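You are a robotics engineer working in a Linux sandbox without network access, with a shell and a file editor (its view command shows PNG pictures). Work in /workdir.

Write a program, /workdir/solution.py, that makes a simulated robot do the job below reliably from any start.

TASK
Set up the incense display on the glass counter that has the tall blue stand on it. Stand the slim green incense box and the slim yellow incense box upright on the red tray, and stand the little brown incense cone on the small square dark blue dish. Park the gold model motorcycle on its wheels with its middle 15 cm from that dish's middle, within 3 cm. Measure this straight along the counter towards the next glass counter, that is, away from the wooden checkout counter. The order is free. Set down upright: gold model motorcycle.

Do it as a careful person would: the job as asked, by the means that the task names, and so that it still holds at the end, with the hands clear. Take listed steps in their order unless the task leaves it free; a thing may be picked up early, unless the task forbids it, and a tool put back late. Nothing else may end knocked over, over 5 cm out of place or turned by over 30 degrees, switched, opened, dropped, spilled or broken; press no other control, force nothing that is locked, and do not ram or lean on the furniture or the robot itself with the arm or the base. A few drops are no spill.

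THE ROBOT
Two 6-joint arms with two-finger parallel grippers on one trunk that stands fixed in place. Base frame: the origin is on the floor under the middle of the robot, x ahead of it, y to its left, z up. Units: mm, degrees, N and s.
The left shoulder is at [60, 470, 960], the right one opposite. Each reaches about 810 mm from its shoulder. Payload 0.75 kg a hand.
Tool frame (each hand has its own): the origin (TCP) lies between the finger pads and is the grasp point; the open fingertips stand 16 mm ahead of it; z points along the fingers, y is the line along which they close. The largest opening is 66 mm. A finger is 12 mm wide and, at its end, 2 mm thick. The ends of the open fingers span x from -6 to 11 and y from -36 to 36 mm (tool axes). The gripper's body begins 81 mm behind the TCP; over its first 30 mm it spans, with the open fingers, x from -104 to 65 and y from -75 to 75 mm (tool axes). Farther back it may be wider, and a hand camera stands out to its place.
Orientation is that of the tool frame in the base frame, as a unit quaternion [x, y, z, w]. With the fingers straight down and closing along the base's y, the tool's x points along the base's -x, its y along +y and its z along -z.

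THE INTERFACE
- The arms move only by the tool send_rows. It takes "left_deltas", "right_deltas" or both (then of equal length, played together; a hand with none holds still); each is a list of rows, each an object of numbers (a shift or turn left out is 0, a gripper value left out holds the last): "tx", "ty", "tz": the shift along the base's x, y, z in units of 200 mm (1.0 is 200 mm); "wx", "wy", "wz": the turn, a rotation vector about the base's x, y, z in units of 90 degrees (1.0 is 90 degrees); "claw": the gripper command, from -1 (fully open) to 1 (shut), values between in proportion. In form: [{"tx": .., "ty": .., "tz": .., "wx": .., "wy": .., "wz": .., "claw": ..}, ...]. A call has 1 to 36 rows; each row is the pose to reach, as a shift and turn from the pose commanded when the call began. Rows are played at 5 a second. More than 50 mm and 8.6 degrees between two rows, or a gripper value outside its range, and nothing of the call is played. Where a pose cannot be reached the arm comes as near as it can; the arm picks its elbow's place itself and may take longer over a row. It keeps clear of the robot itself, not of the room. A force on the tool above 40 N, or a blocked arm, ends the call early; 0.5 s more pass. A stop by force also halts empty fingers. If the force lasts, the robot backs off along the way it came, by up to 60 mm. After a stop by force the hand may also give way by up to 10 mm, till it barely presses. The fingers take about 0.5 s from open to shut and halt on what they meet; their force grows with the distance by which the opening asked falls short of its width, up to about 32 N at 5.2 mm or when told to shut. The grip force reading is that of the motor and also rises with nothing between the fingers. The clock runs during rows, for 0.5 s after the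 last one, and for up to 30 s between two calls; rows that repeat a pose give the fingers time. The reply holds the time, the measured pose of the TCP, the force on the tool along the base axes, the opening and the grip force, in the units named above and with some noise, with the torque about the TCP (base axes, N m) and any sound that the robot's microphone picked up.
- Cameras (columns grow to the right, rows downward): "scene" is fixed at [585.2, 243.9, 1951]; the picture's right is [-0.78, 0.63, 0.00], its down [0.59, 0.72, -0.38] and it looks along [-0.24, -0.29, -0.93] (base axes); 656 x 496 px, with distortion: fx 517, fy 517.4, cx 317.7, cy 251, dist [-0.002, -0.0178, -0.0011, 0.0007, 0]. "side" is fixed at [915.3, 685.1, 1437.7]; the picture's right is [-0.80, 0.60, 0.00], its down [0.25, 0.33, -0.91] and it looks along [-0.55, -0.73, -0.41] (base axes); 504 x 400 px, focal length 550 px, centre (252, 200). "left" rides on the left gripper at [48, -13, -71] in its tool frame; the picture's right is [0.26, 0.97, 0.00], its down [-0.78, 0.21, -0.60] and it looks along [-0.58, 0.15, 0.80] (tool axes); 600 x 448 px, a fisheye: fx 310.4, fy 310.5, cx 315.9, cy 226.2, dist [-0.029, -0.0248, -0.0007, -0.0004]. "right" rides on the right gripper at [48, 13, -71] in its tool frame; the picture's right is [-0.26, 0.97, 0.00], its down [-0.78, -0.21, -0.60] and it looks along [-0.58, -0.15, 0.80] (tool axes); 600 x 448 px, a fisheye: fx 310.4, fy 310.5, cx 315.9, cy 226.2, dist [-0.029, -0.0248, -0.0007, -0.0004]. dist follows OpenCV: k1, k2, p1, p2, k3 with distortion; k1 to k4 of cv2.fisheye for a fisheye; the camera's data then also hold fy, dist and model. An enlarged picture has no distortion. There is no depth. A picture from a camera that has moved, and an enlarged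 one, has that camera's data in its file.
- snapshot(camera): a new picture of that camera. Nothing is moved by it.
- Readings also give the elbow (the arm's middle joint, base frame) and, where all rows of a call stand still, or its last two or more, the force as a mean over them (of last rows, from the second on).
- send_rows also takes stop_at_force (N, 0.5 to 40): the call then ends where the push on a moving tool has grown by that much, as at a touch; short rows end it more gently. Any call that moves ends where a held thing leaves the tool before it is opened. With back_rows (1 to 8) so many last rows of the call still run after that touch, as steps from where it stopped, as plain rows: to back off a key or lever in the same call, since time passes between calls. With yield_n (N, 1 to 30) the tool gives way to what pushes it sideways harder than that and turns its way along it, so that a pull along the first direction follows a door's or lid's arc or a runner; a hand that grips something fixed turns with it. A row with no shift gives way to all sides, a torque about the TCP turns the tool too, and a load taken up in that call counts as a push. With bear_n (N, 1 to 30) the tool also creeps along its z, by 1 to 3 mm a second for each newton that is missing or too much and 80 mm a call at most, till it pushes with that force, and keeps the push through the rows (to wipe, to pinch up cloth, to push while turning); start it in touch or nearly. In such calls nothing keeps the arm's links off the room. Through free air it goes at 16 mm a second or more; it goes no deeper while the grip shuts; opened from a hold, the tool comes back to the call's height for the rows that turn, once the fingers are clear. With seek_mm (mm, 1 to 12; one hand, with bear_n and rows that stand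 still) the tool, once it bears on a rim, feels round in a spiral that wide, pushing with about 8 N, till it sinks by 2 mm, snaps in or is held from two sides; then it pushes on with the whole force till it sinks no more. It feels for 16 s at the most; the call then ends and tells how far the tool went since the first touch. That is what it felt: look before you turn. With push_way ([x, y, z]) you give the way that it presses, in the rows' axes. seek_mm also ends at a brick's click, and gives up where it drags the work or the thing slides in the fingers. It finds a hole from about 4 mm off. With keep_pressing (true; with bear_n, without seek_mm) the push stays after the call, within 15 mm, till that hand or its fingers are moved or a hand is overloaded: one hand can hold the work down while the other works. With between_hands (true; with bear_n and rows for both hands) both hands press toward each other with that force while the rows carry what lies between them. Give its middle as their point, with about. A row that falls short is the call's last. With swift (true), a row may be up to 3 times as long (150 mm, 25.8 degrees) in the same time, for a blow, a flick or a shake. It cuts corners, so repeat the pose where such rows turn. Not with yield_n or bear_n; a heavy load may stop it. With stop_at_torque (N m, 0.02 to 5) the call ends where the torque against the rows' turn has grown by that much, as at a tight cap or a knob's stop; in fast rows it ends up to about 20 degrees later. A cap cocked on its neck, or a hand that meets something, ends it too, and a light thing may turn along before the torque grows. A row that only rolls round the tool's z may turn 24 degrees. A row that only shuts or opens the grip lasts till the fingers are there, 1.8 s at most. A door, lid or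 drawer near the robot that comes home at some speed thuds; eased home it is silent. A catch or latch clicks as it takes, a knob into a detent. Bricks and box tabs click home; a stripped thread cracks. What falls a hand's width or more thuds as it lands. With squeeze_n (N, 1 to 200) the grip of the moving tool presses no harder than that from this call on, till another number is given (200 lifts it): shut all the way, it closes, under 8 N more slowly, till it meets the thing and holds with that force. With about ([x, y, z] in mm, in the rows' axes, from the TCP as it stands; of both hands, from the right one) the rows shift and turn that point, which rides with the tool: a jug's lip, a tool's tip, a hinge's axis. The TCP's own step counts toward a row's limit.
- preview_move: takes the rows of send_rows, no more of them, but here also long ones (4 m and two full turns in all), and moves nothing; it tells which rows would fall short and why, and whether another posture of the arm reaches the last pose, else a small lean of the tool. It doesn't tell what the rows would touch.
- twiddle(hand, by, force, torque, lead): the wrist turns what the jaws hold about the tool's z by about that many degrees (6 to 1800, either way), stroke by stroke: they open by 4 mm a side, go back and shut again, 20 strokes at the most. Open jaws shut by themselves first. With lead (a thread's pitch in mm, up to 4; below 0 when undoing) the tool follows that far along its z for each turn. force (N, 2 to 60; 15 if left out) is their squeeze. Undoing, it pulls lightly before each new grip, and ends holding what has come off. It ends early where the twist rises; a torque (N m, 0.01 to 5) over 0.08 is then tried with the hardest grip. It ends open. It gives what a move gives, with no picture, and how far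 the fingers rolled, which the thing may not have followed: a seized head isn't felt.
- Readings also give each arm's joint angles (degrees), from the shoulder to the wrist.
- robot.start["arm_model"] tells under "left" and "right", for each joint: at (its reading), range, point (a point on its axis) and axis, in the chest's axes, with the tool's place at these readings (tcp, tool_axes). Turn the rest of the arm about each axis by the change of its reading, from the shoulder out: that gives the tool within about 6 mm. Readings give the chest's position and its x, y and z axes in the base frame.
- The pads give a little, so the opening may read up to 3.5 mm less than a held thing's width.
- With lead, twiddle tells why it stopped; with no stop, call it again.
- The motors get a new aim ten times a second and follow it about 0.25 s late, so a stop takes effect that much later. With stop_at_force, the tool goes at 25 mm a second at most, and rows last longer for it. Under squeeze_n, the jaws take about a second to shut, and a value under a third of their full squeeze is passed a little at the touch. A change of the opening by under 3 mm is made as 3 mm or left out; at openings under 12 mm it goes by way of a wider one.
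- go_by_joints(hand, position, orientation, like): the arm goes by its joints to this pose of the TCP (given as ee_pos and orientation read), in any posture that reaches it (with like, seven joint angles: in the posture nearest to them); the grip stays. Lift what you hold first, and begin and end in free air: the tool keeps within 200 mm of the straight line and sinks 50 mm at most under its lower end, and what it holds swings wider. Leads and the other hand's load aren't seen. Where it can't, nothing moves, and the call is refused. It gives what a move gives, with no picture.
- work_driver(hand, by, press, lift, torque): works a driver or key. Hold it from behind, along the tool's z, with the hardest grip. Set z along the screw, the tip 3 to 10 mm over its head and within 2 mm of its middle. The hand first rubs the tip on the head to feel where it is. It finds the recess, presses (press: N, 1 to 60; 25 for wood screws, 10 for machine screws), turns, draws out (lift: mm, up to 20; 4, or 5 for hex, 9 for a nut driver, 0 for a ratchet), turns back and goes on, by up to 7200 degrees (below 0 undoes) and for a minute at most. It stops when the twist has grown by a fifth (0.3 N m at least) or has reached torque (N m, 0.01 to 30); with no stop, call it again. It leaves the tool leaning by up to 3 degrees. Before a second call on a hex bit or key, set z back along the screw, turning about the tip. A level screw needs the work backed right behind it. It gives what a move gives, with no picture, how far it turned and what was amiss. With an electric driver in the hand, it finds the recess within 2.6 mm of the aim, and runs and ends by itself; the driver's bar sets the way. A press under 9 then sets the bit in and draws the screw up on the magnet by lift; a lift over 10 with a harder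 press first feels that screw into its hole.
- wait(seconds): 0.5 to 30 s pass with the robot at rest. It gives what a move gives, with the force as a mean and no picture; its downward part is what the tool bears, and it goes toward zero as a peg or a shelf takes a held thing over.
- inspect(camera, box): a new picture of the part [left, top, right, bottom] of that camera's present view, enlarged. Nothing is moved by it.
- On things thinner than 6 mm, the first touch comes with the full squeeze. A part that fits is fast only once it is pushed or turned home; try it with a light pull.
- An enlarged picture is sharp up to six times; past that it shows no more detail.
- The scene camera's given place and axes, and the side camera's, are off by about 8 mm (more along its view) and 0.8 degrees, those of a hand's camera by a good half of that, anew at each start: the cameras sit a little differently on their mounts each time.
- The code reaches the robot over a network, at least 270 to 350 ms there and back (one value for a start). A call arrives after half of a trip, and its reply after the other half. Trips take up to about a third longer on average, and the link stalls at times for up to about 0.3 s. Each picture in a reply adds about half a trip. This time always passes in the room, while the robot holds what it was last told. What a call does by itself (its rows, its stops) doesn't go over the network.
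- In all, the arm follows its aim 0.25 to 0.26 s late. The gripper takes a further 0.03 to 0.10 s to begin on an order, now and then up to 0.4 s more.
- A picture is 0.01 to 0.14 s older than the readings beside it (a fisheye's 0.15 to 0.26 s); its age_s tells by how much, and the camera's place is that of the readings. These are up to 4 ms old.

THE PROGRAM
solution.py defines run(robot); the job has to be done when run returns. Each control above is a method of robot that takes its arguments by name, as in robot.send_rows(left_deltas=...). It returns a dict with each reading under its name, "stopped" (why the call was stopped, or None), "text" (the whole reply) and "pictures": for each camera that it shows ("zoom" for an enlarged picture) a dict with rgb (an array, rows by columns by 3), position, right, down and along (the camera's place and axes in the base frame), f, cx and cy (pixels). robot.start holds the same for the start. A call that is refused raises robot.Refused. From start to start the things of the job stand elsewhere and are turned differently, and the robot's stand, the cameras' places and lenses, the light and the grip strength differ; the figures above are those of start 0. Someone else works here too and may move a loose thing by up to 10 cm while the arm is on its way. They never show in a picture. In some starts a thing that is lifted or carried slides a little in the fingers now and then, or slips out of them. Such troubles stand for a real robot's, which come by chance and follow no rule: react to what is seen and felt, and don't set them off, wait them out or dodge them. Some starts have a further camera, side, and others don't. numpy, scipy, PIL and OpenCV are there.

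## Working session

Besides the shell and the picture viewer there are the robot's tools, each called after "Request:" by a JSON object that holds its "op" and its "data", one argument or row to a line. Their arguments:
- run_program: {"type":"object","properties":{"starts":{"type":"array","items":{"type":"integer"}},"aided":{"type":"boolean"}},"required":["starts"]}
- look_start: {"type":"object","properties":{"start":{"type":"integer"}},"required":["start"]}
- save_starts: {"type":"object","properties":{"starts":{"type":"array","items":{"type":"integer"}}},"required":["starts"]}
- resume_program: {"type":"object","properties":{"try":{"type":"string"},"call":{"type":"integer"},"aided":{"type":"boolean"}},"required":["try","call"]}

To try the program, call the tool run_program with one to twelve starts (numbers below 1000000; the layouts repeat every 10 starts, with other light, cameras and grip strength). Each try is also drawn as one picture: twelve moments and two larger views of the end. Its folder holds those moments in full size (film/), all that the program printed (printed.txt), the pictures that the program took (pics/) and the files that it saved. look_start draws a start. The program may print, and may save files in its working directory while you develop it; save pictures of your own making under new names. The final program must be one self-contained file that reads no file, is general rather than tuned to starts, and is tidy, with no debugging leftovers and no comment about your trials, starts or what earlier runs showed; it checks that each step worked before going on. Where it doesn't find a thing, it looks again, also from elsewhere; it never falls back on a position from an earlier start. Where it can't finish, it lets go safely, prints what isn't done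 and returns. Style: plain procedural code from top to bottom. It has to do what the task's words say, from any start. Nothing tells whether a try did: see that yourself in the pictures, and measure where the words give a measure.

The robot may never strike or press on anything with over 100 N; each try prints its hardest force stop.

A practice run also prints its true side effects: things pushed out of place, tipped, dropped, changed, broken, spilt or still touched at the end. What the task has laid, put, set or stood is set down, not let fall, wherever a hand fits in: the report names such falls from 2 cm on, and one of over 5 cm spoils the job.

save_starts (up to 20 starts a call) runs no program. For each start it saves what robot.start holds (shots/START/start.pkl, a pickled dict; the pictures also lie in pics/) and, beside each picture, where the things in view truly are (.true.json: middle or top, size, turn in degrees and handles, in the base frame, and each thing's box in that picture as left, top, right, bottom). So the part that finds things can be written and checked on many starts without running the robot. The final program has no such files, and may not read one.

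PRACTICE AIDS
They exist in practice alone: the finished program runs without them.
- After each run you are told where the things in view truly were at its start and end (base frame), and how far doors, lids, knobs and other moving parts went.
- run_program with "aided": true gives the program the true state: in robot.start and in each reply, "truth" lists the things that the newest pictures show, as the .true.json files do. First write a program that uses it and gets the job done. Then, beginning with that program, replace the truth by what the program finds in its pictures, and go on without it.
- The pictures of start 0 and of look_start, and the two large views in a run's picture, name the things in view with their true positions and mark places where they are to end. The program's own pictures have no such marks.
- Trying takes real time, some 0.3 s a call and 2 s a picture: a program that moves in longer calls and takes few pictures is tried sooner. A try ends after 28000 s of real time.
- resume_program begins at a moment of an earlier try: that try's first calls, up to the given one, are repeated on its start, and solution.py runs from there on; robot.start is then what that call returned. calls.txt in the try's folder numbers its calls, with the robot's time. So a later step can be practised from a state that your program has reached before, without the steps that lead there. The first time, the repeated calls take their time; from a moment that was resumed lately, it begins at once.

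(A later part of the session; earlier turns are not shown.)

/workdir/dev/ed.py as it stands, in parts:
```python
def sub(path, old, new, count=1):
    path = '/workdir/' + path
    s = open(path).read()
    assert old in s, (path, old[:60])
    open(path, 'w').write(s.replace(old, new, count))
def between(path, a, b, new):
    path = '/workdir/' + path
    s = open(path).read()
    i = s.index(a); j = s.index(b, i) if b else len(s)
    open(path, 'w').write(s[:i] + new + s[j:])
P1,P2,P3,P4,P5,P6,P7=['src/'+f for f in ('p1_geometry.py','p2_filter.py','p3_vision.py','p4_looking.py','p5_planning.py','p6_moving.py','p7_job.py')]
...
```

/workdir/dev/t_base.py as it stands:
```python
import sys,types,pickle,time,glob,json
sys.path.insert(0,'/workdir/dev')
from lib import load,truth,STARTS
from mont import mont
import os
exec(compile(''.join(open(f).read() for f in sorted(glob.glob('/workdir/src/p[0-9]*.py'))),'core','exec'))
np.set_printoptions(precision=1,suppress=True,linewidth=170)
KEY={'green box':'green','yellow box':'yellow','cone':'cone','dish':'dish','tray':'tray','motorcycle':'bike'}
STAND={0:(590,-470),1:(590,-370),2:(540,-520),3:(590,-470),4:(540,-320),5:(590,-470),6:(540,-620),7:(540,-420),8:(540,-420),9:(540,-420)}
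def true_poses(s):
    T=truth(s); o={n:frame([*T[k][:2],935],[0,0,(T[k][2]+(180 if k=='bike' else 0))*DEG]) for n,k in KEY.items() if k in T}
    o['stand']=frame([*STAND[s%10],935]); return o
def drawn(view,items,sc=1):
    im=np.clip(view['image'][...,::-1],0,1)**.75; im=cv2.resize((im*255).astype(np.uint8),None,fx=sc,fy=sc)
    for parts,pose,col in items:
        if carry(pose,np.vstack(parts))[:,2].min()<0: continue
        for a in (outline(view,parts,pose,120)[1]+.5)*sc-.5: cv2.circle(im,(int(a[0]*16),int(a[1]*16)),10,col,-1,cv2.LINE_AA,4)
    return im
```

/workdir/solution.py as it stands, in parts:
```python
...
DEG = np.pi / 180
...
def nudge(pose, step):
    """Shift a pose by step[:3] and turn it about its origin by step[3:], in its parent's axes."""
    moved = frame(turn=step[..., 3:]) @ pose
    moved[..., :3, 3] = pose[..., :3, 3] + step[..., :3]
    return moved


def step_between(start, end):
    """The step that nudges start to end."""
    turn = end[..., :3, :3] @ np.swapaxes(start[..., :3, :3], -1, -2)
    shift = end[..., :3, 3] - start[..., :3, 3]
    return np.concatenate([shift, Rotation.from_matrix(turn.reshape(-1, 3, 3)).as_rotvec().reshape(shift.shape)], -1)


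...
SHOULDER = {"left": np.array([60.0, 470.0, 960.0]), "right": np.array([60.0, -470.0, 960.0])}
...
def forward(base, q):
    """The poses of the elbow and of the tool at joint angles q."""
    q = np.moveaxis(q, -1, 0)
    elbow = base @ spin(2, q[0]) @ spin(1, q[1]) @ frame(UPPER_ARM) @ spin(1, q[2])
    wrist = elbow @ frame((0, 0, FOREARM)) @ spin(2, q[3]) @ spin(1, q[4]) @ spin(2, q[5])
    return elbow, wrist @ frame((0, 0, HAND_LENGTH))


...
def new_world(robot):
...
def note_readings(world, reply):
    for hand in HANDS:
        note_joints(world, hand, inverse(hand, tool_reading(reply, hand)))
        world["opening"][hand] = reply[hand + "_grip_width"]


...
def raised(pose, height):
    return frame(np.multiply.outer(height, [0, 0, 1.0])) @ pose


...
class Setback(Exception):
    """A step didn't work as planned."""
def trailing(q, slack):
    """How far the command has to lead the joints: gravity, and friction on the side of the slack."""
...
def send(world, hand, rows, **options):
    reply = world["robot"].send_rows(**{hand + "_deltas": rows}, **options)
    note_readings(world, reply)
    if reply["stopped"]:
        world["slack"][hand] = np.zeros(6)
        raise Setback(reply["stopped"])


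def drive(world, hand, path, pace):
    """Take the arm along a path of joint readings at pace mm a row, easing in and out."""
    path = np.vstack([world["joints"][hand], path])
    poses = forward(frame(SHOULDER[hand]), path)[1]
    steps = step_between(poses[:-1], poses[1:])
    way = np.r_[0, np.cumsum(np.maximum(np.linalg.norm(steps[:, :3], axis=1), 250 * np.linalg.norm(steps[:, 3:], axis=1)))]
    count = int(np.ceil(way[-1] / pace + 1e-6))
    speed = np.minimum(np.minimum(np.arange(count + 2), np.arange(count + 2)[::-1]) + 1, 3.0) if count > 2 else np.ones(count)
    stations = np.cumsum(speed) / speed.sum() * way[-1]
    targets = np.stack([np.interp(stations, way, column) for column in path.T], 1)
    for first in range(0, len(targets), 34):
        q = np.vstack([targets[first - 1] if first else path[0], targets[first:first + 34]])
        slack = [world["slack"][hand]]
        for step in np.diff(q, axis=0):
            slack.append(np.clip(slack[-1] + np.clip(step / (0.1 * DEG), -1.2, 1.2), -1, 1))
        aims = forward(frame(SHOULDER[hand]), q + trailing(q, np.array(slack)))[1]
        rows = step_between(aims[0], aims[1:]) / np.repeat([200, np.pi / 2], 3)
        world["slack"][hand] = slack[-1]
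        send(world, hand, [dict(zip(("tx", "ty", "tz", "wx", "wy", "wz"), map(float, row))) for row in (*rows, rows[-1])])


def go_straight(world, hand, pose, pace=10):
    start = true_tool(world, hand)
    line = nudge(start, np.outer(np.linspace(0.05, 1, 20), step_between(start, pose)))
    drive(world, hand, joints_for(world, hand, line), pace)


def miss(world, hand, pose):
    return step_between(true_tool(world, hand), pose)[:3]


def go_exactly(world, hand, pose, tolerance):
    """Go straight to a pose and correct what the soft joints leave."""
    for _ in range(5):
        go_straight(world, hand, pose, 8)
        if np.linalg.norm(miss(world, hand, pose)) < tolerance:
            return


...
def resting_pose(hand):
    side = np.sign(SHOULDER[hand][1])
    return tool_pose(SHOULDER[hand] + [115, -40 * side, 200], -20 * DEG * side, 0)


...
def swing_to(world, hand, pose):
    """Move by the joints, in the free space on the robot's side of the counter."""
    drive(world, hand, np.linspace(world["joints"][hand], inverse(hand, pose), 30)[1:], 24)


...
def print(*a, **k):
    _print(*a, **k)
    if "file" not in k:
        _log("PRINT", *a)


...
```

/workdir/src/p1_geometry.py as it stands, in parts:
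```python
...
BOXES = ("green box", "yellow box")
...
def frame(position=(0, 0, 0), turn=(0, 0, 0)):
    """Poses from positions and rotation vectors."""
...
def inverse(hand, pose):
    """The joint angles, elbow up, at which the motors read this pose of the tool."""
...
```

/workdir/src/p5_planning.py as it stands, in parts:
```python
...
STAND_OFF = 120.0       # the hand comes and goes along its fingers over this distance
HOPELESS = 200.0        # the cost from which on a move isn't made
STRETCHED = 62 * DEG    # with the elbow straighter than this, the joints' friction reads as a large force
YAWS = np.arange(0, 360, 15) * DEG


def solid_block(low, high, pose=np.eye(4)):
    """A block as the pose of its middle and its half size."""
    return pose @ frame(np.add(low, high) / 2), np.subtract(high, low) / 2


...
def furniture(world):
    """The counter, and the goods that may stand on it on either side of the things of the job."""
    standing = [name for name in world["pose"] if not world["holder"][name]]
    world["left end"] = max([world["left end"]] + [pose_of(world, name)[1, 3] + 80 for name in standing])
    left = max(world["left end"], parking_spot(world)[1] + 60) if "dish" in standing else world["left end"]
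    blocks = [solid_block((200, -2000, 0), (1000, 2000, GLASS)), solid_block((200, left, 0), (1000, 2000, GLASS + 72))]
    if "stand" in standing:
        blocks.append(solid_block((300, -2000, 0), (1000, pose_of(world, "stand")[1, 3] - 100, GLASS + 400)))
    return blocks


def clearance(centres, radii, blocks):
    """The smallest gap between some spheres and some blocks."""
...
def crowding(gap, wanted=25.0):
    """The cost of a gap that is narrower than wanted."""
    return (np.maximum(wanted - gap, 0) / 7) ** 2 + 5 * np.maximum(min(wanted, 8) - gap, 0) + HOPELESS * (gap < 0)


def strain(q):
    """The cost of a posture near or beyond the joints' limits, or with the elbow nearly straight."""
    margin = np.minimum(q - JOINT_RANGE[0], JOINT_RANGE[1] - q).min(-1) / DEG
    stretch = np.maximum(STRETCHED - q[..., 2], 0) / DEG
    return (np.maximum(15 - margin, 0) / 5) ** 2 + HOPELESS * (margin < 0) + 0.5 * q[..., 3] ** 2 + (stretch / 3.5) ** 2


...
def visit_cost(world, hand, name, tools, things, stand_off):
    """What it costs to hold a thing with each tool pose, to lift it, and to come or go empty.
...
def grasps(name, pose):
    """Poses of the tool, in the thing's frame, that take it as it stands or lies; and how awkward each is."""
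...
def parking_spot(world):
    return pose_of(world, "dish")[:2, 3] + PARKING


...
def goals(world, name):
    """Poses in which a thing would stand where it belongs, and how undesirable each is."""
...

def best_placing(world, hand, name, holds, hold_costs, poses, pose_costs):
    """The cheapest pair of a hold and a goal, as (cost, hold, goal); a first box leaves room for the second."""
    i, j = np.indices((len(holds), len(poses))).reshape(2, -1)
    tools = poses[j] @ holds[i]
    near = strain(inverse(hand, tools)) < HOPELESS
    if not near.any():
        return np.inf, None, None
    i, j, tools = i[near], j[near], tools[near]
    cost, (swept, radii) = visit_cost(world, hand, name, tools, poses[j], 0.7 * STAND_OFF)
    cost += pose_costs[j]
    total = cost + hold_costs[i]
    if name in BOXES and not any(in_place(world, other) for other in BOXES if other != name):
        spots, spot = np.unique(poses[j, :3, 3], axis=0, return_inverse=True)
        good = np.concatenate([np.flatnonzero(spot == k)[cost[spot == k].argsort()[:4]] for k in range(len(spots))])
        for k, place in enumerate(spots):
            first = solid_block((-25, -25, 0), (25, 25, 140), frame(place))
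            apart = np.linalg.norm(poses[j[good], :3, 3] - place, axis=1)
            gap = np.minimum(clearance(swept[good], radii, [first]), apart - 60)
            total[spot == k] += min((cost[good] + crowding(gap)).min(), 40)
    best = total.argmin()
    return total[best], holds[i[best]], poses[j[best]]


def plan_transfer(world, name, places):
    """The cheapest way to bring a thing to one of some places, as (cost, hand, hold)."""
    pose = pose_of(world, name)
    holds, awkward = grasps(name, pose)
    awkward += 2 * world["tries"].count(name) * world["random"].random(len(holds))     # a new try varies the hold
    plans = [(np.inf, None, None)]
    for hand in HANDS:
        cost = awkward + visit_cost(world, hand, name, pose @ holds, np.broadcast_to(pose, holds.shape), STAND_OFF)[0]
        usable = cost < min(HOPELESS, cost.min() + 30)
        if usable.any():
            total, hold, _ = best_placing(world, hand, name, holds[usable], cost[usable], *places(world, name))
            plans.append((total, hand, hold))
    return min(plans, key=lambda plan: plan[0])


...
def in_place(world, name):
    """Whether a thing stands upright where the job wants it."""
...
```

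View /tmp/m.png

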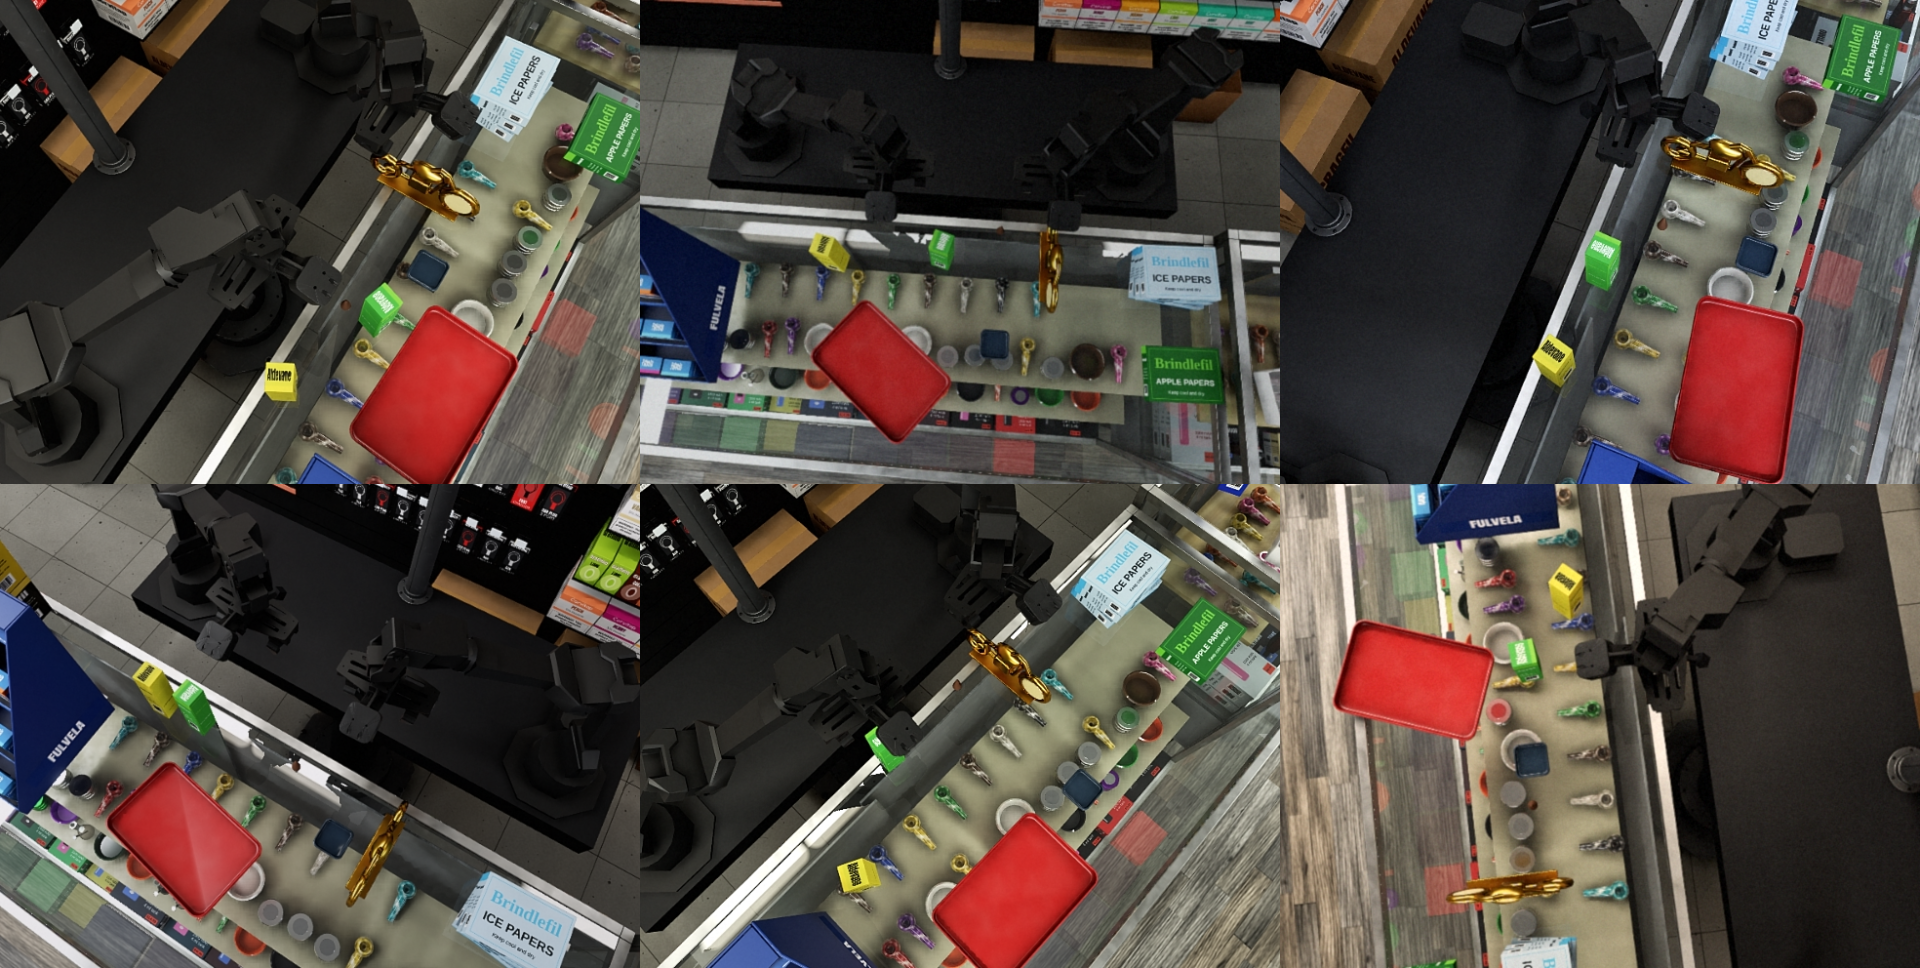

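```bash
cd /workdir/dev && cp -r ../src ../src_v4 && cat ed.py && cat > e8.py <<'EOF'
from ed import *
sub(P5,'parking_spot(world)[1] + 60)','parking_spot(world)[1] + 80)')
between(P5,'def best_placing(','def plan_transfer(','''def placings(world, hand, name, holds, hold_costs, poses, pose_costs):
    """The pairs of a hold and a goal that are within reach: holds, goals, costs and the spheres that are swept."""
    i, j = np.indices((len(holds), len(poses))).reshape(2, -1)
    near = np.argsort(strain(inverse(hand, poses[j] @ holds[i])) + hold_costs[i] + pose_costs[j])[:6000]
    i, j = i[near], j[near]
    cost, swept = visit_cost(world, hand, name, poses[j] @ holds[i], poses[j], 0.7 * STAND_OFF)
    return holds[i], poses[j], cost + hold_costs[i] + pose_costs[j], swept


def hindrance(world, hand, name, spots):
    """What it would cost to stand a box on the tray, with the other one already at each of these spots."""
    holds, awkward = grasps(name, np.eye(4))
    front = holds[:, 1, 1] > 0.5        # the other sides give the same poses of the tool
    _, poses, cost, (swept, radii) = placings(world, hand, name, holds[front], awkward[front], *goals(world, name))
    own_spots, own = np.unique(poses[:, :3, 3], axis=0, return_inverse=True)
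    good = np.concatenate([np.flatnonzero(own == k)[cost[own == k].argsort()[:4]] for k in range(len(own_spots))])
    costs = []
    for spot in spots:
        first = solid_block((-25, -25, 0), (25, 25, 140), frame(spot))
        apart = np.linalg.norm(poses[good, :3, 3] - spot, axis=1)
        costs.append((cost[good] + crowding(np.minimum(clearance(swept[good], radii, [first]), apart - 60))).min())
    return np.minimum(costs, 60)


def best_placing(world, hand, name, holds, hold_costs, poses, pose_costs):
    """The cheapest pair of a hold and a goal, as (cost, hold, goal); a first box leaves room for the second."""
    if not len(poses):
        return np.inf, None, None
    holds, poses, cost, _ = placings(world, hand, name, holds, hold_costs, poses, pose_costs)
    for other in BOXES:
        if name in BOXES and other != name and "tray" in world["pose"] and not in_place(world, other):
            spots, spot = np.unique(poses[:, :3, 3], axis=0, return_inverse=True)
            cost += hindrance(world, hand, other, spots)[spot]
    best = cost.argmin()
    return cost[best], holds[best], poses[best]


''')
sub(P5,'''    return (np.maximum(15 - margin, 0) / 5) ** 2 + HOPELESS * (margin < 0) + 0.5 * q[..., 3] ** 2 + (stretch / 3.5) ** 2''',
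'''    limits = (np.maximum(15 - margin, 0) / 5) ** 2 + HOPELESS * (margin < 0)
    return limits + 0.5 * q[..., 3] ** 2 + np.minimum((stretch / 4) ** 3, HOPELESS / 2)''')
EOF
python3 e8.py && time python3 t6.py 2>&1 | tail -60
```

```text
def sub(path, old, new, count=1):
    path = '/workdir/' + path
    s = open(path).read()
    assert old in s, (path, old[:60])
    open(path, 'w').write(s.replace(old, new, count))
def between(path, a, b, new):
    path = '/workdir/' + path
    s = open(path).read()
    i = s.index(a); j = s.index(b, i) if b else len(s)
    open(path, 'w').write(s[:i] + new + s[j:])
P1,P2,P3,P4,P5,P6,P7=['src/'+f for f in ('p1_geometry.py','p2_filter.py','p3_vision.py','p4_looking.py','p5_planning.py','p6_moving.py','p7_job.py')]
DBG='dev/debug_tail.py'
layout 0
  cone         left cost   0.5   -2/24  -30/24 [526. 130.] [29.5 69.5  3.4 57.2] ['312/95', '172/64', '462/69'] goals 2.9s 1.0s
  yellow box  right cost   8.4   29/60   45/60 [626.  -76.4] [34.5 63.9 28.8 25.1] ['201/104', '483/58', '515/82'] goals 2.8s 2.9s
  green box   right cost   2.6   41/42   30/42 [ 586.7 -155.6] [24.8 70.7 -1.1 42.6] ['376/95', '269/64', '460/77'] goals 0.8s 1.9s
  motorcycle   left cost   2.2   -0/12   -0/12 [526. 280.] [22.4 72.   5.  74.6] ['260/86', '132/68', '390/61'] goals 0.1s 1.5s
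[]
layout 1
  yellow box  right cost   3.6   30/48   -0/48 [ 593.1 -162.5] [ 27.8  68.6 -37.8  49.5] ['232/104', '333/62', '492/75'] goals 5.4s 5.2s
  green box   right cost   4.6   72/42   15/42 [535.1 -94.9] [ 26.   68.6 -25.5  50.2] ['402/84', '114/62', '470/73'] goals 1.8s 2.8s
  cone         left cost   1.1  -56/30    0/30 [467.  86.] [28.7 72.6 26.4 61.6] ['474/73', '155/64', '466/70'] goals 0.2s 1.1s
  motorcycle   left cost   0.8   -0/12   -0/12 [467. 236.] [16.  81.8  6.7 72.2] ['297/78', '87/78', '355/71'] goals 0.1s 1.5s
[]
layout 2
  green box   right cost   4.4   74/42   30/42 [ 594.4 -175. ] [24.1 71.7  1.4 42.2] ['422/83', '306/65', '460/75'] goals 3.5s 3.6s
  yellow box  right cost   3.0  -11/36   15/36 [ 529.7 -124.5] [ 23.9  69.5 -18.7  55. ] ['298/90', '158/63', '432/71'] goals 1.0s 2.0s
  cone         left cost   1.9   32/36   15/36 [547. 150.] [33.5 66.8 34.1 63.4] ['344/81', '253/62', '494/66'] goals 0.2s 1.2s
  motorcycle   left cost   2.3   -0/18   -0/18 [547. 300.] [20.8 75.4  7.1 67.1] ['242/94', '181/71', '387/68'] goals 0.1s 1.5s
[]
layout 3
  yellow box  right cost   9.0  -31/60   30/60 [ 683.6 -165. ] [34.9 63.2 12.1 22.4] ['368/72', '301/58', '530/78'] goals 2.7s 3.0s
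  green box   right cost   4.0   27/48   30/48 [ 603.9 -132.8] [27.5 69.2 -3.  35.5] ['452/81', '296/63', '475/80'] goals 0.8s 1.8s
  cone         left cost   4.6  -13/48  -15/48 [636. 131.] [37.2 65.9 27.3 33.7] ['449/91', '97/62', '539/80'] goals 0.1s 1.0s
  motorcycle   left cost   7.7   -0/30  -15/30 [636. 281.] [31.5 61.3  2.2 57.2] ['256/99', '193/57', '454/63'] goals 0.0s 1.5s
[]
layout 4
  yellow box  right cost   6.7  -14/54   45/54 [532.4   8. ] [31.9 64.9 -0.7 29.2] ['388/86', '257/59', '636/79'] goals 5.1s 4.7s
  green box   right cost   2.7   86/54   -0/54 [ 568.5 -117.5] [ 28.6  70.4 -49.7  49.5] ['426/76', '291/65', '604/78'] goals 1.6s 2.7s
  cone         left cost   0.9   -3/30   -0/30 [549. 164.] [29.4 71.6 21.8 56.6] ['325/98', '163/67', '453/72'] goals 0.2s 1.2s
  motorcycle   left cost   2.3   -0/18   -0/18 [549. 314.] [20.2 76.4  6.6 66.5] ['281/87', '109/72', '381/69'] goals 0.1s 1.6s
[]
layout 5
  green box   right cost   6.4   -4/54   45/54 [579.5 -66.3] [29.1 69.6 16.2 28.7] ['279/104', '251/64', '489/74'] goals 3.6s 4.3s
  yellow box  right cost   1.6   -0/36   30/36 [ 564.6 -151. ] [24.8 68.1 -2.2 51.2] ['224/104', '212/61', '447/71'] goals 1.2s 2.0s
  cone         left cost   2.3  -60/36   30/36 [455. 147.] [27.3 77.3 37.3 74.1] ['408/97', '161/68', '413/69'] goals 0.2s 1.1s
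  motorcycle   left cost   0.8   -0/12   -0/12 [455. 297.] [ 8.3 92.6  5.6 68.4] ['322/69', '71/83', '310/82'] goals 0.1s 1.4s
[]
layout 6
  yellow box  right cost   4.3  -42/60   30/60 [ 714.2 -295.6] [32.7 67.  40.1 27.8] ['219/104', '857/62', '494/83'] goals 3.4s 4.2s
  green box   right cost   2.1    6/42   15/42 [ 633.4 -266.2] [23.8 72.2 -5.8 42.3] ['293/104', '140/66', '435/79'] goals 0.9s 1.9s
  cone        right cost   2.1   42/36   45/36 [ 510. -102.] [23.5 83.5  7.  37.4] ['474/74', '79/59', '439/89'] goals 0.1s 1.0s
  motorcycle   left cost  26.6   -0/48  -15/48 [510.  48.] [27.7 70.6 37.6 46.5] ['446/72', '86/61', '467/78'] goals 0.0s 1.4s
[]
layout 7
  cone         left cost   3.1   38/36  -30/36 [599. 152.] [32.3 68.8  0.6 42.8] ['367/74', '429/62', '475/76'] goals 3.4s 1.0s
  green box   right cost   8.0   -7/60   45/60 [613.3 -52.8] [35.  63.  23.2 24.2] ['410/77', '317/57', '561/71'] goals 3.3s 3.9s
  yellow box  right cost   2.7  -28/42   15/42 [ 589.  -159.5] [ 26.1  68.5 -18.1  46.6] ['304/84', '182/62', '486/71'] goals 0.6s 1.7s
  motorcycle   left cost   2.1   -0/24   -0/24 [599. 302.] [27.1 66.8  9.  63.7] ['246/100', '272/62', '423/63'] goals 0.0s 1.5s
[]
layout 8
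  green box   right cost   0.9   58/48   45/48 [541.5 -50. ] [27.3 69.4  6.5 35.6] ['441/96', '274/63', '479/74'] goals 6.0s 5.5s
  yellow box  right cost   1.6  -22/30   30/30 [ 514.8 -134.3] [21.9 70.5 -4.6 58. ] ['282/84', '180/63', '450/69'] goals 1.5s 2.3s
  cone         left cost   0.6  -39/24  -30/24 [549. 151.] [30.9 67.1  1.7 58. ] ['232/104', '219/62', '453/67'] goals 0.3s 1.2s
  motorcycle   left cost   2.3   -0/18   -0/18 [549. 301.] [21.1 75.   7.  67.2] ['212/101', '173/71', '388/67'] goals 0.0s 1.4s
[]
layout 9
  cone         left cost   0.8  -42/30  -30/30 [553. 132.] [30.  70.6  3.5 49.6] ['348/100', '164/66', '464/74'] goals 3.9s 1.1s
  green box   right cost   8.6   12/60   -0/60 [ 618.6 -125.5] [ 34.   64.7 -55.7  44.7] ['372/104', '200/59', '530/77'] goals 3.7s 4.0s
  yellow box  right cost   7.5  -27/60  -15/60 [ 560.8 -197.8] [ 22.6  83.8 -64.5  55.3] ['307/99', '117/78', '439/88'] goals 0.7s 1.8s
  motorcycle   left cost   2.0   -0/18   -0/18 [553. 282.] [23.4 71.3  7.6 68.8] ['260/91', '127/67', '397/64'] goals 0.0s 1.5s
[]
real	2m31.296s
user	2m28.223s
sys	0m3.085s
```

```bash
cd /workdir/dev && export OMP_NUM_THREADS=1 OPENBLAS_NUM_THREADS=1; (python3 t9.py 0 28 > /tmp/a.txt 2>&1 &) ; timeout 570 python3 t9.py 28 56 > /tmp/b.txt 2>&1; cat /tmp/a.txt /tmp/b.txt
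```

```text
6 ['UNDONE motorcycle'] {'tray': [710, -293], 'dish': [507, -120], 'green box': [498, -305], 'yellow box': [365, -388], 'cone': [574, -90], 'motorcycle': [620, 83]}
  yellow box  right cost   4.6   29/60   30/60 [ 710.1 -323.2] [30.9 70.  45.2 28.9] ['128/104', '714/56', '566/78'] goals 3.4s 4.1s
  green box   right cost   2.6   27/48   15/48 [ 650.8 -260.9] [24.7 73.6 -7.8 34.1] ['268/104', '159/68', '447/83'] goals 0.7s 1.8s
  cone        right cost   1.8   36/36   45/36 [ 507.2 -120.5] [21.1 87.4  8.8 36.2] ['465/74', '73/59', '426/92'] goals 0.1s 1.0s
9 ['cost51 yellow box'] {'tray': [716, -197], 'dish': [535, 140], 'green box': [355, 25], 'yellow box': [448, -220], 'cone': [426, 52], 'motorcycle': [384, 234]}
26 ['cost50 cone'] {'tray': [614, -405], 'dish': [580, -42], 'green box': [475, -267], 'yellow box': [474, -335], 'cone': [549, 38], 'motorcycle': [518, 110]}
29 ['UNDONE yellow box'] {'tray': [635, -172], 'dish': [545, 135], 'green box': [414, -67], 'yellow box': [491, -286], 'cone': [352, 30], 'motorcycle': [434, 280]}
  green box   right cost   7.7   47/48   15/48 [ 608.7 -133.9] [ 30.   64.9 -24.   41.7] ['355/100', '206/58', '511/75'] goals 2.1s 4.3s
  cone         left cost   0.9  -49/30  -15/30 [545.4 134.8] [29.7 71.  14.6 52.3] ['397/92', '220/66', '468/72'] goals 0.2s 1.1s
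  motorcycle   left cost   2.3   -0/18   -0/18 [545.4 284.8] [21.7 74.   7.6 67.8] ['281/87', '112/70', '391/66'] goals 0.1s 1.5s
33 ['q45 cone', 'cost110 cone'] {'tray': [717, -152], 'dish': [638, 60], 'green box': [409, 36], 'yellow box': [467, -140], 'cone': [522, 136], 'motorcycle': [458, 322]}
43 ['q46 green box'] {'tray': [653, -80], 'dish': [615, 98], 'green box': [422, 15], 'yellow box': [465, -144], 'cone': [464, 92], 'motorcycle': [418, 347]}
46 ['q48 motorcycle', 'cost76 motorcycle'] {'tray': [678, -214], 'dish': [543, -155], 'green box': [430, -265], 'yellow box': [416, -350], 'cone': [501, -65], 'motorcycle': [578, 190]}
47 ['q35 yellow box', 'spare yellow box'] {'tray': [683, -90], 'dish': [636, 183], 'green box': [294, -62], 'yellow box': [447, -242], 'cone': [315, 179], 'motorcycle': [319, 299]}
```

```bash
cd /workdir/dev; pgrep -af t9.py; cat /tmp/a.txt /tmp/b.txt | cut -c1-200; grep -n "def strain" -A8 ../src/p5_planning.py; sed -n 90,100p ../runs/013_start26/calls.txt | cut -c1-200
```

```text
6 ['UNDONE motorcycle'] {'tray': [710, -293], 'dish': [507, -120], 'green box': [498, -305], 'yellow box': [365, -388], 'cone': [574, -90], 'motorcycle': [620, 83]}
  yellow box  right cost   4.6   29/60   30/60 [ 710.1 -323.2] [30.9 70.  45.2 28.9] ['128/104', '714/56', '566/78'] goals 3.4s 4.1s
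  green box   right cost   2.6   27/48   15/48 [ 650.8 -260.9] [24.7 73.6 -7.8 34.1] ['268/104', '159/68', '447/83'] goals 0.7s 1.8s
  cone        right cost   1.8   36/36   45/36 [ 507.2 -120.5] [21.1 87.4  8.8 36.2] ['465/74', '73/59', '426/92'] goals 0.1s 1.0s
9 ['cost51 yellow box'] {'tray': [716, -197], 'dish': [535, 140], 'green box': [355, 25], 'yellow box': [448, -220], 'cone': [426, 52], 'motorcycle': [384, 234]}
26 ['cost50 cone'] {'tray': [614, -405], 'dish': [580, -42], 'green box': [475, -267], 'yellow box': [474, -335], 'cone': [549, 38], 'motorcycle': [518, 110]}
27 ['noroute1 yellow box', 'cost83 yellow box'] {'tray': [654, -11], 'dish': [629, 174], 'green box': [295, -105], 'yellow box': [411, -204], 'cone': [358, 106], 'motorcycle': [370, 233]}
  cone         left cost   5.5   30/42  -30/42 [629.  173.7] [32.6 71.1 -3.8 34.5] ['406/66', '393/61', '493/82'] goals 2.0s 1.2s
  green box    left cost  14.5  -34/72  -30/72 [561.  -32.7] [37.9 65.6 74.5 20.4] ['483/100', '281/61', '548/88'] goals 1.9s 2.8s
  motorcycle   left cost   3.9    4/30   -0/30 [629.  323.7] [28.  67.2 10.3 56.4] ['256/102', '276/63', '437/68'] goals 0.5s 1.6s
  yellow box  right cost  83.0   16/72   60/72 [590.7   2.8] [39.1 63.4 74.  24.7] ['252/104', 'None', '547/85'] goals 0.4s 1.7s
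29 ['UNDONE yellow box'] {'tray': [635, -172], 'dish': [545, 135], 'green box': [414, -67], 'yellow box': [491, -286], 'cone': [352, 30], 'motorcycle': [434, 280]}
  green box   right cost   7.7   47/48   15/48 [ 608.7 -133.9] [ 30.   64.9 -24.   41.7] ['355/100', '206/58', '511/75'] goals 2.1s 4.3s
  cone         left cost   0.9  -49/30  -15/30 [545.4 134.8] [29.7 71.  14.6 52.3] ['397/92', '220/66', '468/72'] goals 0.2s 1.1s
  motorcycle   left cost   2.3   -0/18   -0/18 [545.4 284.8] [21.7 74.   7.6 67.8] ['281/87', '112/70', '391/66'] goals 0.1s 1.5s
33 ['q45 cone', 'cost110 cone'] {'tray': [717, -152], 'dish': [638, 60], 'green box': [409, 36], 'yellow box': [467, -140], 'cone': [522, 136], 'motorcycle': [458, 322]}
43 ['q46 green box'] {'tray': [653, -80], 'dish': [615, 98], 'green box': [422, 15], 'yellow box': [465, -144], 'cone': [464, 92], 'motorcycle': [418, 347]}
46 ['q48 motorcycle', 'cost76 motorcycle'] {'tray': [678, -214], 'dish': [543, -155], 'green box': [430, -265], 'yellow box': [416, -350], 'cone': [501, -65], 'motorcycle': [578, 190]}
47 ['q35 yellow box', 'spare yellow box'] {'tray': [683, -90], 'dish': [636, 183], 'green box': [294, -62], 'yellow box': [447, -242], 'cone': [315, 179], 'motorcycle': [319, 299]}
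63:def strain(q):
64-    """The cost of a posture near or beyond the joints' limits, or with the elbow nearly straight."""
65-    margin = np.minimum(q - JOINT_RANGE[0], JOINT_RANGE[1] - q).min(-1) / DEG
66-    stretch = np.maximum(STRETCHED - q[..., 2], 0) / DEG
67-    limits = (np.maximum(15 - margin, 0) / 5) ** 2 + HOPELESS * (margin < 0)
68-    return limits + 0.5 * q[..., 3] ** 2 + np.minimum((stretch / 4) ** 3, HOPELESS / 2)
69-
70-
71-def backed(pose, distance):
90 132.3 s snapshot
91 133.0 s snapshot
92 135.7 s send_rows
93 136.1 s snapshot
94 136.8 s snapshot
95 138.9 s send_rows
96 140.5 s send_rows
97 142.0 s send_rows
98 144.0 s send_rows
99 146.3 s send_rows
100 146.7 s snapshot
```

```bash
cd /workdir/dev && cat > e9.py <<'EOF'
from ed import *
sub(P6,'def drive(','''def stairs(start, end):
    """The rows of one step. On a taut arm shoulder and elbow move in turn, or their friction would stop it."""
    if end[2] > TAUT:
        return end[None]
    rows = np.arange(4 * int(1 + (abs(end - start)[1:3] / [0.5 * DEG, DEG]).max())) + 1
    shares = (rows[:, None] + np.outer(abs((rows + 2) % 4 - 2), [0, 1, -1, 0, 0, 0])) / len(rows)
    return start + shares * (end - start)


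def next_slack(slack, start, end):
    """The side on which each joint's friction lies after a row; on a taut arm, a joint that waits is eased."""
    slack = np.clip(slack + np.clip((end - start) / (0.1 * DEG), -1.2, 1.2), -1, 1)
    if end[2] <= TAUT:
        slack[1:3] = np.sign((end - start)[1:3].round(9))
    return slack


def drive(''')
between(P6,'def drive(','def go_straight(','''def paced(hand, path, pace):
    """Joint readings along a path, pace mm a row apart and easing in and out."""
    poses = forward(frame(SHOULDER[hand]), path)[1]
    steps = step_between(poses[:-1], poses[1:]) * np.repeat([1, 250], 3)
    way = np.r_[0, np.cumsum(np.linalg.norm(steps.reshape(-1, 2, 3), axis=2).max(1))]
    count = int(np.ceil(way[-1] / pace + 1e-6))
    speed = np.minimum(np.arange(count + 2) + 1, count + 2 - np.arange(count + 2)).clip(max=3)
    stations = np.r_[0, np.cumsum(speed if count > 2 else np.ones(count))]
    marks = np.stack([np.interp(stations / stations[-1] * way[-1], way, column) for column in path.T], 1)
    return np.vstack([path[0]] + [stairs(start, end) for start, end in zip(marks, marks[1:])])


def drive(world, hand, path, pace):
    """Take the arm along a path of joint readings."""
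    targets = paced(hand, np.vstack([world["joints"][hand], path]), pace)
    for first in range(0, len(targets) - 1, 34):
        q, slack = targets[first:first + 35], [world["slack"][hand]]
        for start, end in zip(q, q[1:]):
            slack.append(next_slack(slack[-1], start, end))
        aims = forward(frame(SHOULDER[hand]), q + trailing(q, np.array(slack)))[1]
        steps = step_between(aims[0], aims[1:]) / np.repeat([200, np.pi / 2], 3)
        rows = [dict(zip(("tx", "ty", "tz", "wx", "wy", "wz"), step)) for step in steps.tolist()]
        world["slack"][hand] = slack[-1]
        send(world, hand, rows + rows[-1:])


''')
sub(P5,'''STRETCHED = 62 * DEG    # with the elbow straighter than this, the joints' friction reads as a large force
''','''STRETCHED = 62 * DEG    # with the elbow straighter than this, the joints' friction reads as a large force
TAUT = 52 * DEG         # and from here on as nearly enough to stop the arm
''')
sub(P5,'np.minimum((stretch / 4) ** 3, HOPELESS / 2)','np.minimum((stretch / 4) ** 3, 2 * stretch)')
EOF
python3 e9.py; cd ..; cat build.sh; cat > dev/stair_tail.py <<'EOF'


def run(robot):
    global TAUT
    np.set_printoptions(precision=1, suppress=True, linewidth=200)
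    world = new_world(robot)
    _send = send
    log = []
    def spy(world, hand, rows, **o):
        r = robot.send_rows(**{hand + "_deltas": rows}, **o)
        note_readings(world, r)
        log.append((len(rows), round(float(np.linalg.norm(r[hand + "_wrist_force"])))))
        if r["stopped"]:
            world["slack"][hand] = np.zeros(6)
            raise Setback(r["stopped"][:70])
    globals()["send"] = spy
    hand = "right"
    swing_to(world, "left", resting_pose("left"))
    def at(q1, q2):
        return forward(frame(SHOULDER[hand]), np.array([35, q1, q2, 0, 135 - q1 - q2, 0]) * DEG)[1]
    a = at(17, 68)
    swing_to(world, hand, a)
    far = nudge(a, np.r_[np.cos(35 * DEG) * 62, np.sin(35 * DEG) * 62, 0, 0, 0, 0])
    print(a[:3, 3], inverse(hand, far) / DEG)
    for taut in (52, 0):
        TAUT = taut * DEG
        for name, pose, pace in (("out", far, 12), ("down", raised(far, -40), 3), ("up", far, 8), ("side", far @ frame((0, 30, 0)), 10), ("in", a, 12)):
            log.clear()
            try:
                go_straight(world, hand, pose, pace)
                print(taut, name, "ok", miss(world, hand, pose), world["joints"][hand][1:3] / DEG, log)
                if taut:
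                    log.clear()
                    go_exactly(world, hand, pose, 2.5)
                    print("     exactly", miss(world, hand, pose), log)
            except Setback as e:
                print(taut, name, "STOP", e, world["joints"][hand][1:3] / DEG, log)
EOF
cat src/p[0-9]*.py dev/stair_tail.py > solution.py; python3 -c "import solution"
```

```text
#!/bin/bash
# build.sh [clean | extra_tail] : assemble solution.py
cd /workdir
cat src/p[0-9]*.py > solution.py
if [ "$1" != clean ]; then cat dev/debug_tail.py >> solution.py; if [ -n "$1" ]; then cat dev/$1_tail.py >> solution.py; fi; fi
python3 -c "exec(compile(open('solution.py').read(),'s','exec'),{})" && wc -l solution.py
```

Request:
{"op": "run_program", "data": {
  "starts": [26,14],
  "aided": true
}}

```text
start 26: the program ran to its end; ended at 112 s after 27 calls; force stops 0; side effects: none; picture: runs/014_start26/film.png
truly, at the start (base frame, mm): incense box middle [412.0, -374.0, 1005.0], turned -42.0 degrees; rolling tray top [701.0, -269.0, 939.0], turned 160.0 degrees; incense box middle [494.0, -264.0, 1005.0], turned -84.0 degrees; incense cone middle [517.0, -23.0, 951.0], turned 72.0 degrees; incense dish top [510.0, -102.0, 939.0], turned -180.0 degrees; gold motorcycle ornament middle [567.0, 113.0, 980.0], turned -180.0 degrees; far case glass top top [545.0, -335.0, 935.0], turned 90.0 degrees; lighter carton middle [400.0, 700.0, 1065.0], turned 110.0 degrees; incense dish middle [510.0, -102.0, 939.0], turned -180.0 degrees; glass taster middle [582.0, 579.0, 1034.0], turned 100.0 degrees; glass taster middle [577.0, 605.0, 1034.0], turned 100.0 degrees; rolling paper box middle [531.0, 280.0, 1000.0], turned 92.0 degrees; glass taster middle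 [573.0, 632.0, 1034.0], turned 100.0 degrees; glass taster middle [568.0, 658.0, 1034.0], turned 100.0 degrees; rolling paper box middle [531.0, 280.0, 974.0], turned 90.0 degrees; glass taster middle [612.0, 584.0, 1034.0], turned 100.0 degrees
truly, at the end (base frame, mm): incense box middle [412.0, -374.0, 1005.0], turned -42.0 degrees; rolling tray top [701.0, -269.0, 939.0], turned 160.0 degrees; incense box middle [494.0, -264.0, 1005.0], turned -84.0 degrees; incense cone middle [517.0, -23.0, 951.0], turned 72.0 degrees; incense dish top [510.0, -102.0, 939.0], turned -180.0 degrees; gold motorcycle ornament middle [567.0, 113.0, 980.0], turned -180.0 degrees; far case glass top top [545.0, -335.0, 935.0], turned 90.0 degrees; incense dish middle [510.0, -102.0, 939.0], turned -180.0 degrees; rolling tray middle [701.0, -269.0, 944.0], turned 160.0 degrees; lighter carton middle [400.0, 700.0, 1065.0], turned 110.0 degrees; ashtray middle [545.0, -136.0, 729.0], turned 88.0 degrees; herb grinder middle [571.0, -49.0, 735.0], turned 90.0 degrees; herb grinder middle [583.0, -224.0, 735.0], turned 96.0 degrees; herb grinder middle [563.0, 19.0, 735.0], turned 94.0 degrees; glass pipe middle [406.0, -111.0, 729.0], turned 89.0 degrees; glass pipe middle [548.0, -287.0, 729.0], turned 95.0 degrees
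[ 539.2 -134.5 1114.2] [35.  33.7 40.9 -0.  60.3  0. ]
52 out ok [-0.5  2.5 -3.6] [33.2 41.4] [(35, 23), (35, 12), (21, 21)]
     exactly [ 0.1 -0.3 -0.8] [(9, 26)]
52 down ok [-0.5 -2.1  6.5] [32.3 52.2] [(35, 34), (26, 33)]
     exactly [ 0.2  0.4 -1.4] [(2, 32)]
52 up ok [ 1.6  1.  -9.4] [33.2 40.3] [(35, 13), (24, 28)]
     exactly [-0.5 -0.2  1. ] [(9, 15), (9, 9)]
52 side ok [-0.1  0.4 -1.2] [34.1 40.1] [(25, 13)]
     exactly [-0.4 -0.3  3.5] [(5, 16), (5, 24), (5, 21), (5, 25), (9, 17)]
52 in ok [ 0.5 -1.1  1.3] [17.  68.2] [(35, 8), (32, 26)]
     exactly [0.4 0.7 1. ] [(2, 9)]
0 out ok [-2.5  1.1 -2. ] [34.  40.2] [(9, 35)]
0 down ok [ 2.  -1.8 -0.7] [31.1 53.1] [(18, 31)]
0 up ok [0.3 0.9 1.5] [33.4 41.8] [(8, 34)]
0 side ok [-0.8  1.  -0.8] [34.2 39.9] [(7, 23)]
0 in ok [ 1.  -1.9  0.4] [17.1 67.8] [(9, 26)]

start 14: the program ran to its end; ended at 116 s after 30 calls; force stops 0; side effects: rolling tray was pushed out of place; pouch stand was pushed out of place; picture: runs/014_start14/film.png
truly, at the start (base frame, mm): incense box middle [313.0, -125.0, 1005.0], turned -14.0 degrees; rolling tray top [581.0, -51.0, 939.0], turned -83.0 degrees; incense box middle [323.0, 43.0, 1005.0], turned 176.0 degrees; incense cone middle [386.0, 162.0, 951.0], turned -93.0 degrees; incense dish top [549.0, 164.0, 939.0], turned -180.0 degrees; gold motorcycle ornament middle [442.0, 292.0, 980.0], turned -180.0 degrees; far case glass top top [545.0, -35.0, 935.0], turned 90.0 degrees; cone carton middle [360.0, -600.0, 1107.0], turned 92.0 degrees; blue counter display middle [540.0, -320.0, 1110.0], turned 90.0 degrees; pouch pack middle [511.0, -384.0, 1147.0], turned 90.0 degrees; pouch pack middle [512.0, -326.0, 1147.0], turned 90.0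 degrees; cone carton middle [360.0, -600.0, 992.0], turned 92.0 degrees; pouch pack middle [511.0, -268.0, 1147.0], turned 90.0 degrees; pouch pack middle [579.0, -384.0, 1062.0], turned 90.0 degrees; pouch pack middle [577.0, -326.0, 1062.0], turned 90.0 degrees; incense dish middle [549.0, 164.0, 939.0], turned -180.0 degrees
truly, at the end (base frame, mm): incense box middle [313.0, -125.0, 1005.0], turned -14.0 degrees; rolling tray top [616.0, 44.0, 939.0], turned -78.0 degrees; incense box middle [323.0, 43.0, 1005.0], turned 176.0 degrees; incense cone middle [386.0, 162.0, 951.0], turned -93.0 degrees; incense dish top [546.0, 193.0, 939.0], turned -168.0 degrees; gold motorcycle ornament middle [442.0, 292.0, 980.0], turned -180.0 degrees; far case glass top top [545.0, -35.0, 935.0], turned 90.0 degrees; blue counter display middle [726.0, -224.0, 1110.0], turned 71.0 degrees; pouch pack middle [714.0, -166.0, 1147.0], turned 71.0 degrees; pouch pack middle [697.0, -220.0, 1147.0], turned 71.0 degrees; pouch pack middle [678.0, -275.0, 1147.0], turned 71.0 degrees; pouch pack middle [778.0, -186.0, 1062.0], turned 71.0 degrees; pouch pack middle [759.0, -242.0, 1062.0], turned 71.0 degrees; rolling tray middle [616.0, 44.0, 944.0], turned -78.0 degrees; pouch pack middle [741.0, -297.0, 1062.0], turned 71.0 degrees; rolling paper box middle [420.0, 580.0, 1000.0], turned 92.0 degrees
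[ 539.2 -134.5 1114.2] [35.  33.7 40.9 -0.  60.3  0. ]
52 out ok [  2.1  -1.4 -11.9] [33.5 39.4] [(35, 30), (32, 18)]
     exactly [-1.4  2.3  4.3] [(9, 23), (5, 4), (9, 11), (9, 9), (5, 30)]
52 down ok [ 2.3 -0.8 -5.7] [30.9 52.7] [(35, 15), (25, 34)]
     exactly [-0.2  0.8  1.8] [(2, 0), (2, 22)]
52 up ok [ 0.2  1.4 -3.8] [33.4 40.9] [(35, 19), (28, 27)]
     exactly [0.2 1.3 0.2] [(5, 12)]
52 side ok [-2.  -0.6 -1.1] [34.7 39.1] [(25, 15)]
     exactly [ 0.9 -0.9  0.8] [(9, 6), (21, 26), (9, 21), (5, 7)]
52 in ok [ 0.6 -1.8  4.8] [17.2 68.4] [(35, 19), (32, 27)]
     exactly [0.3 0.7 0.8] [(2, 7), (2, 14)]
0 out ok [-2.  -0.7 -4. ] [34.3 39.3] [(9, 36)]
0 down ok [ 0.5 -0.8  2.5] [31.4 53.1] [(18, 33)]
0 up ok [ 0.3  0.4 -1.1] [33.4 41.4] [(9, 30)]
0 side ok [-0.4 -0.3 -1.4] [34.7 38.9] [(7, 36)]
0 in ok [ 1.8 -0.8  1.8] [16.8 68.5] [(9, 27)]
```

```bash
cd /workdir && sed -i 's/\* 62, np.sin(35 \* DEG) \* 62/* 75, np.sin(35 * DEG) * 75/; s/for taut in (52, 0)/for taut in (47, 0)/' dev/stair_tail.py && cat src/p[0-9]*.py dev/stair_tail.py > solution.py; python3 -c "import solution"
```

```text
(no output)
```

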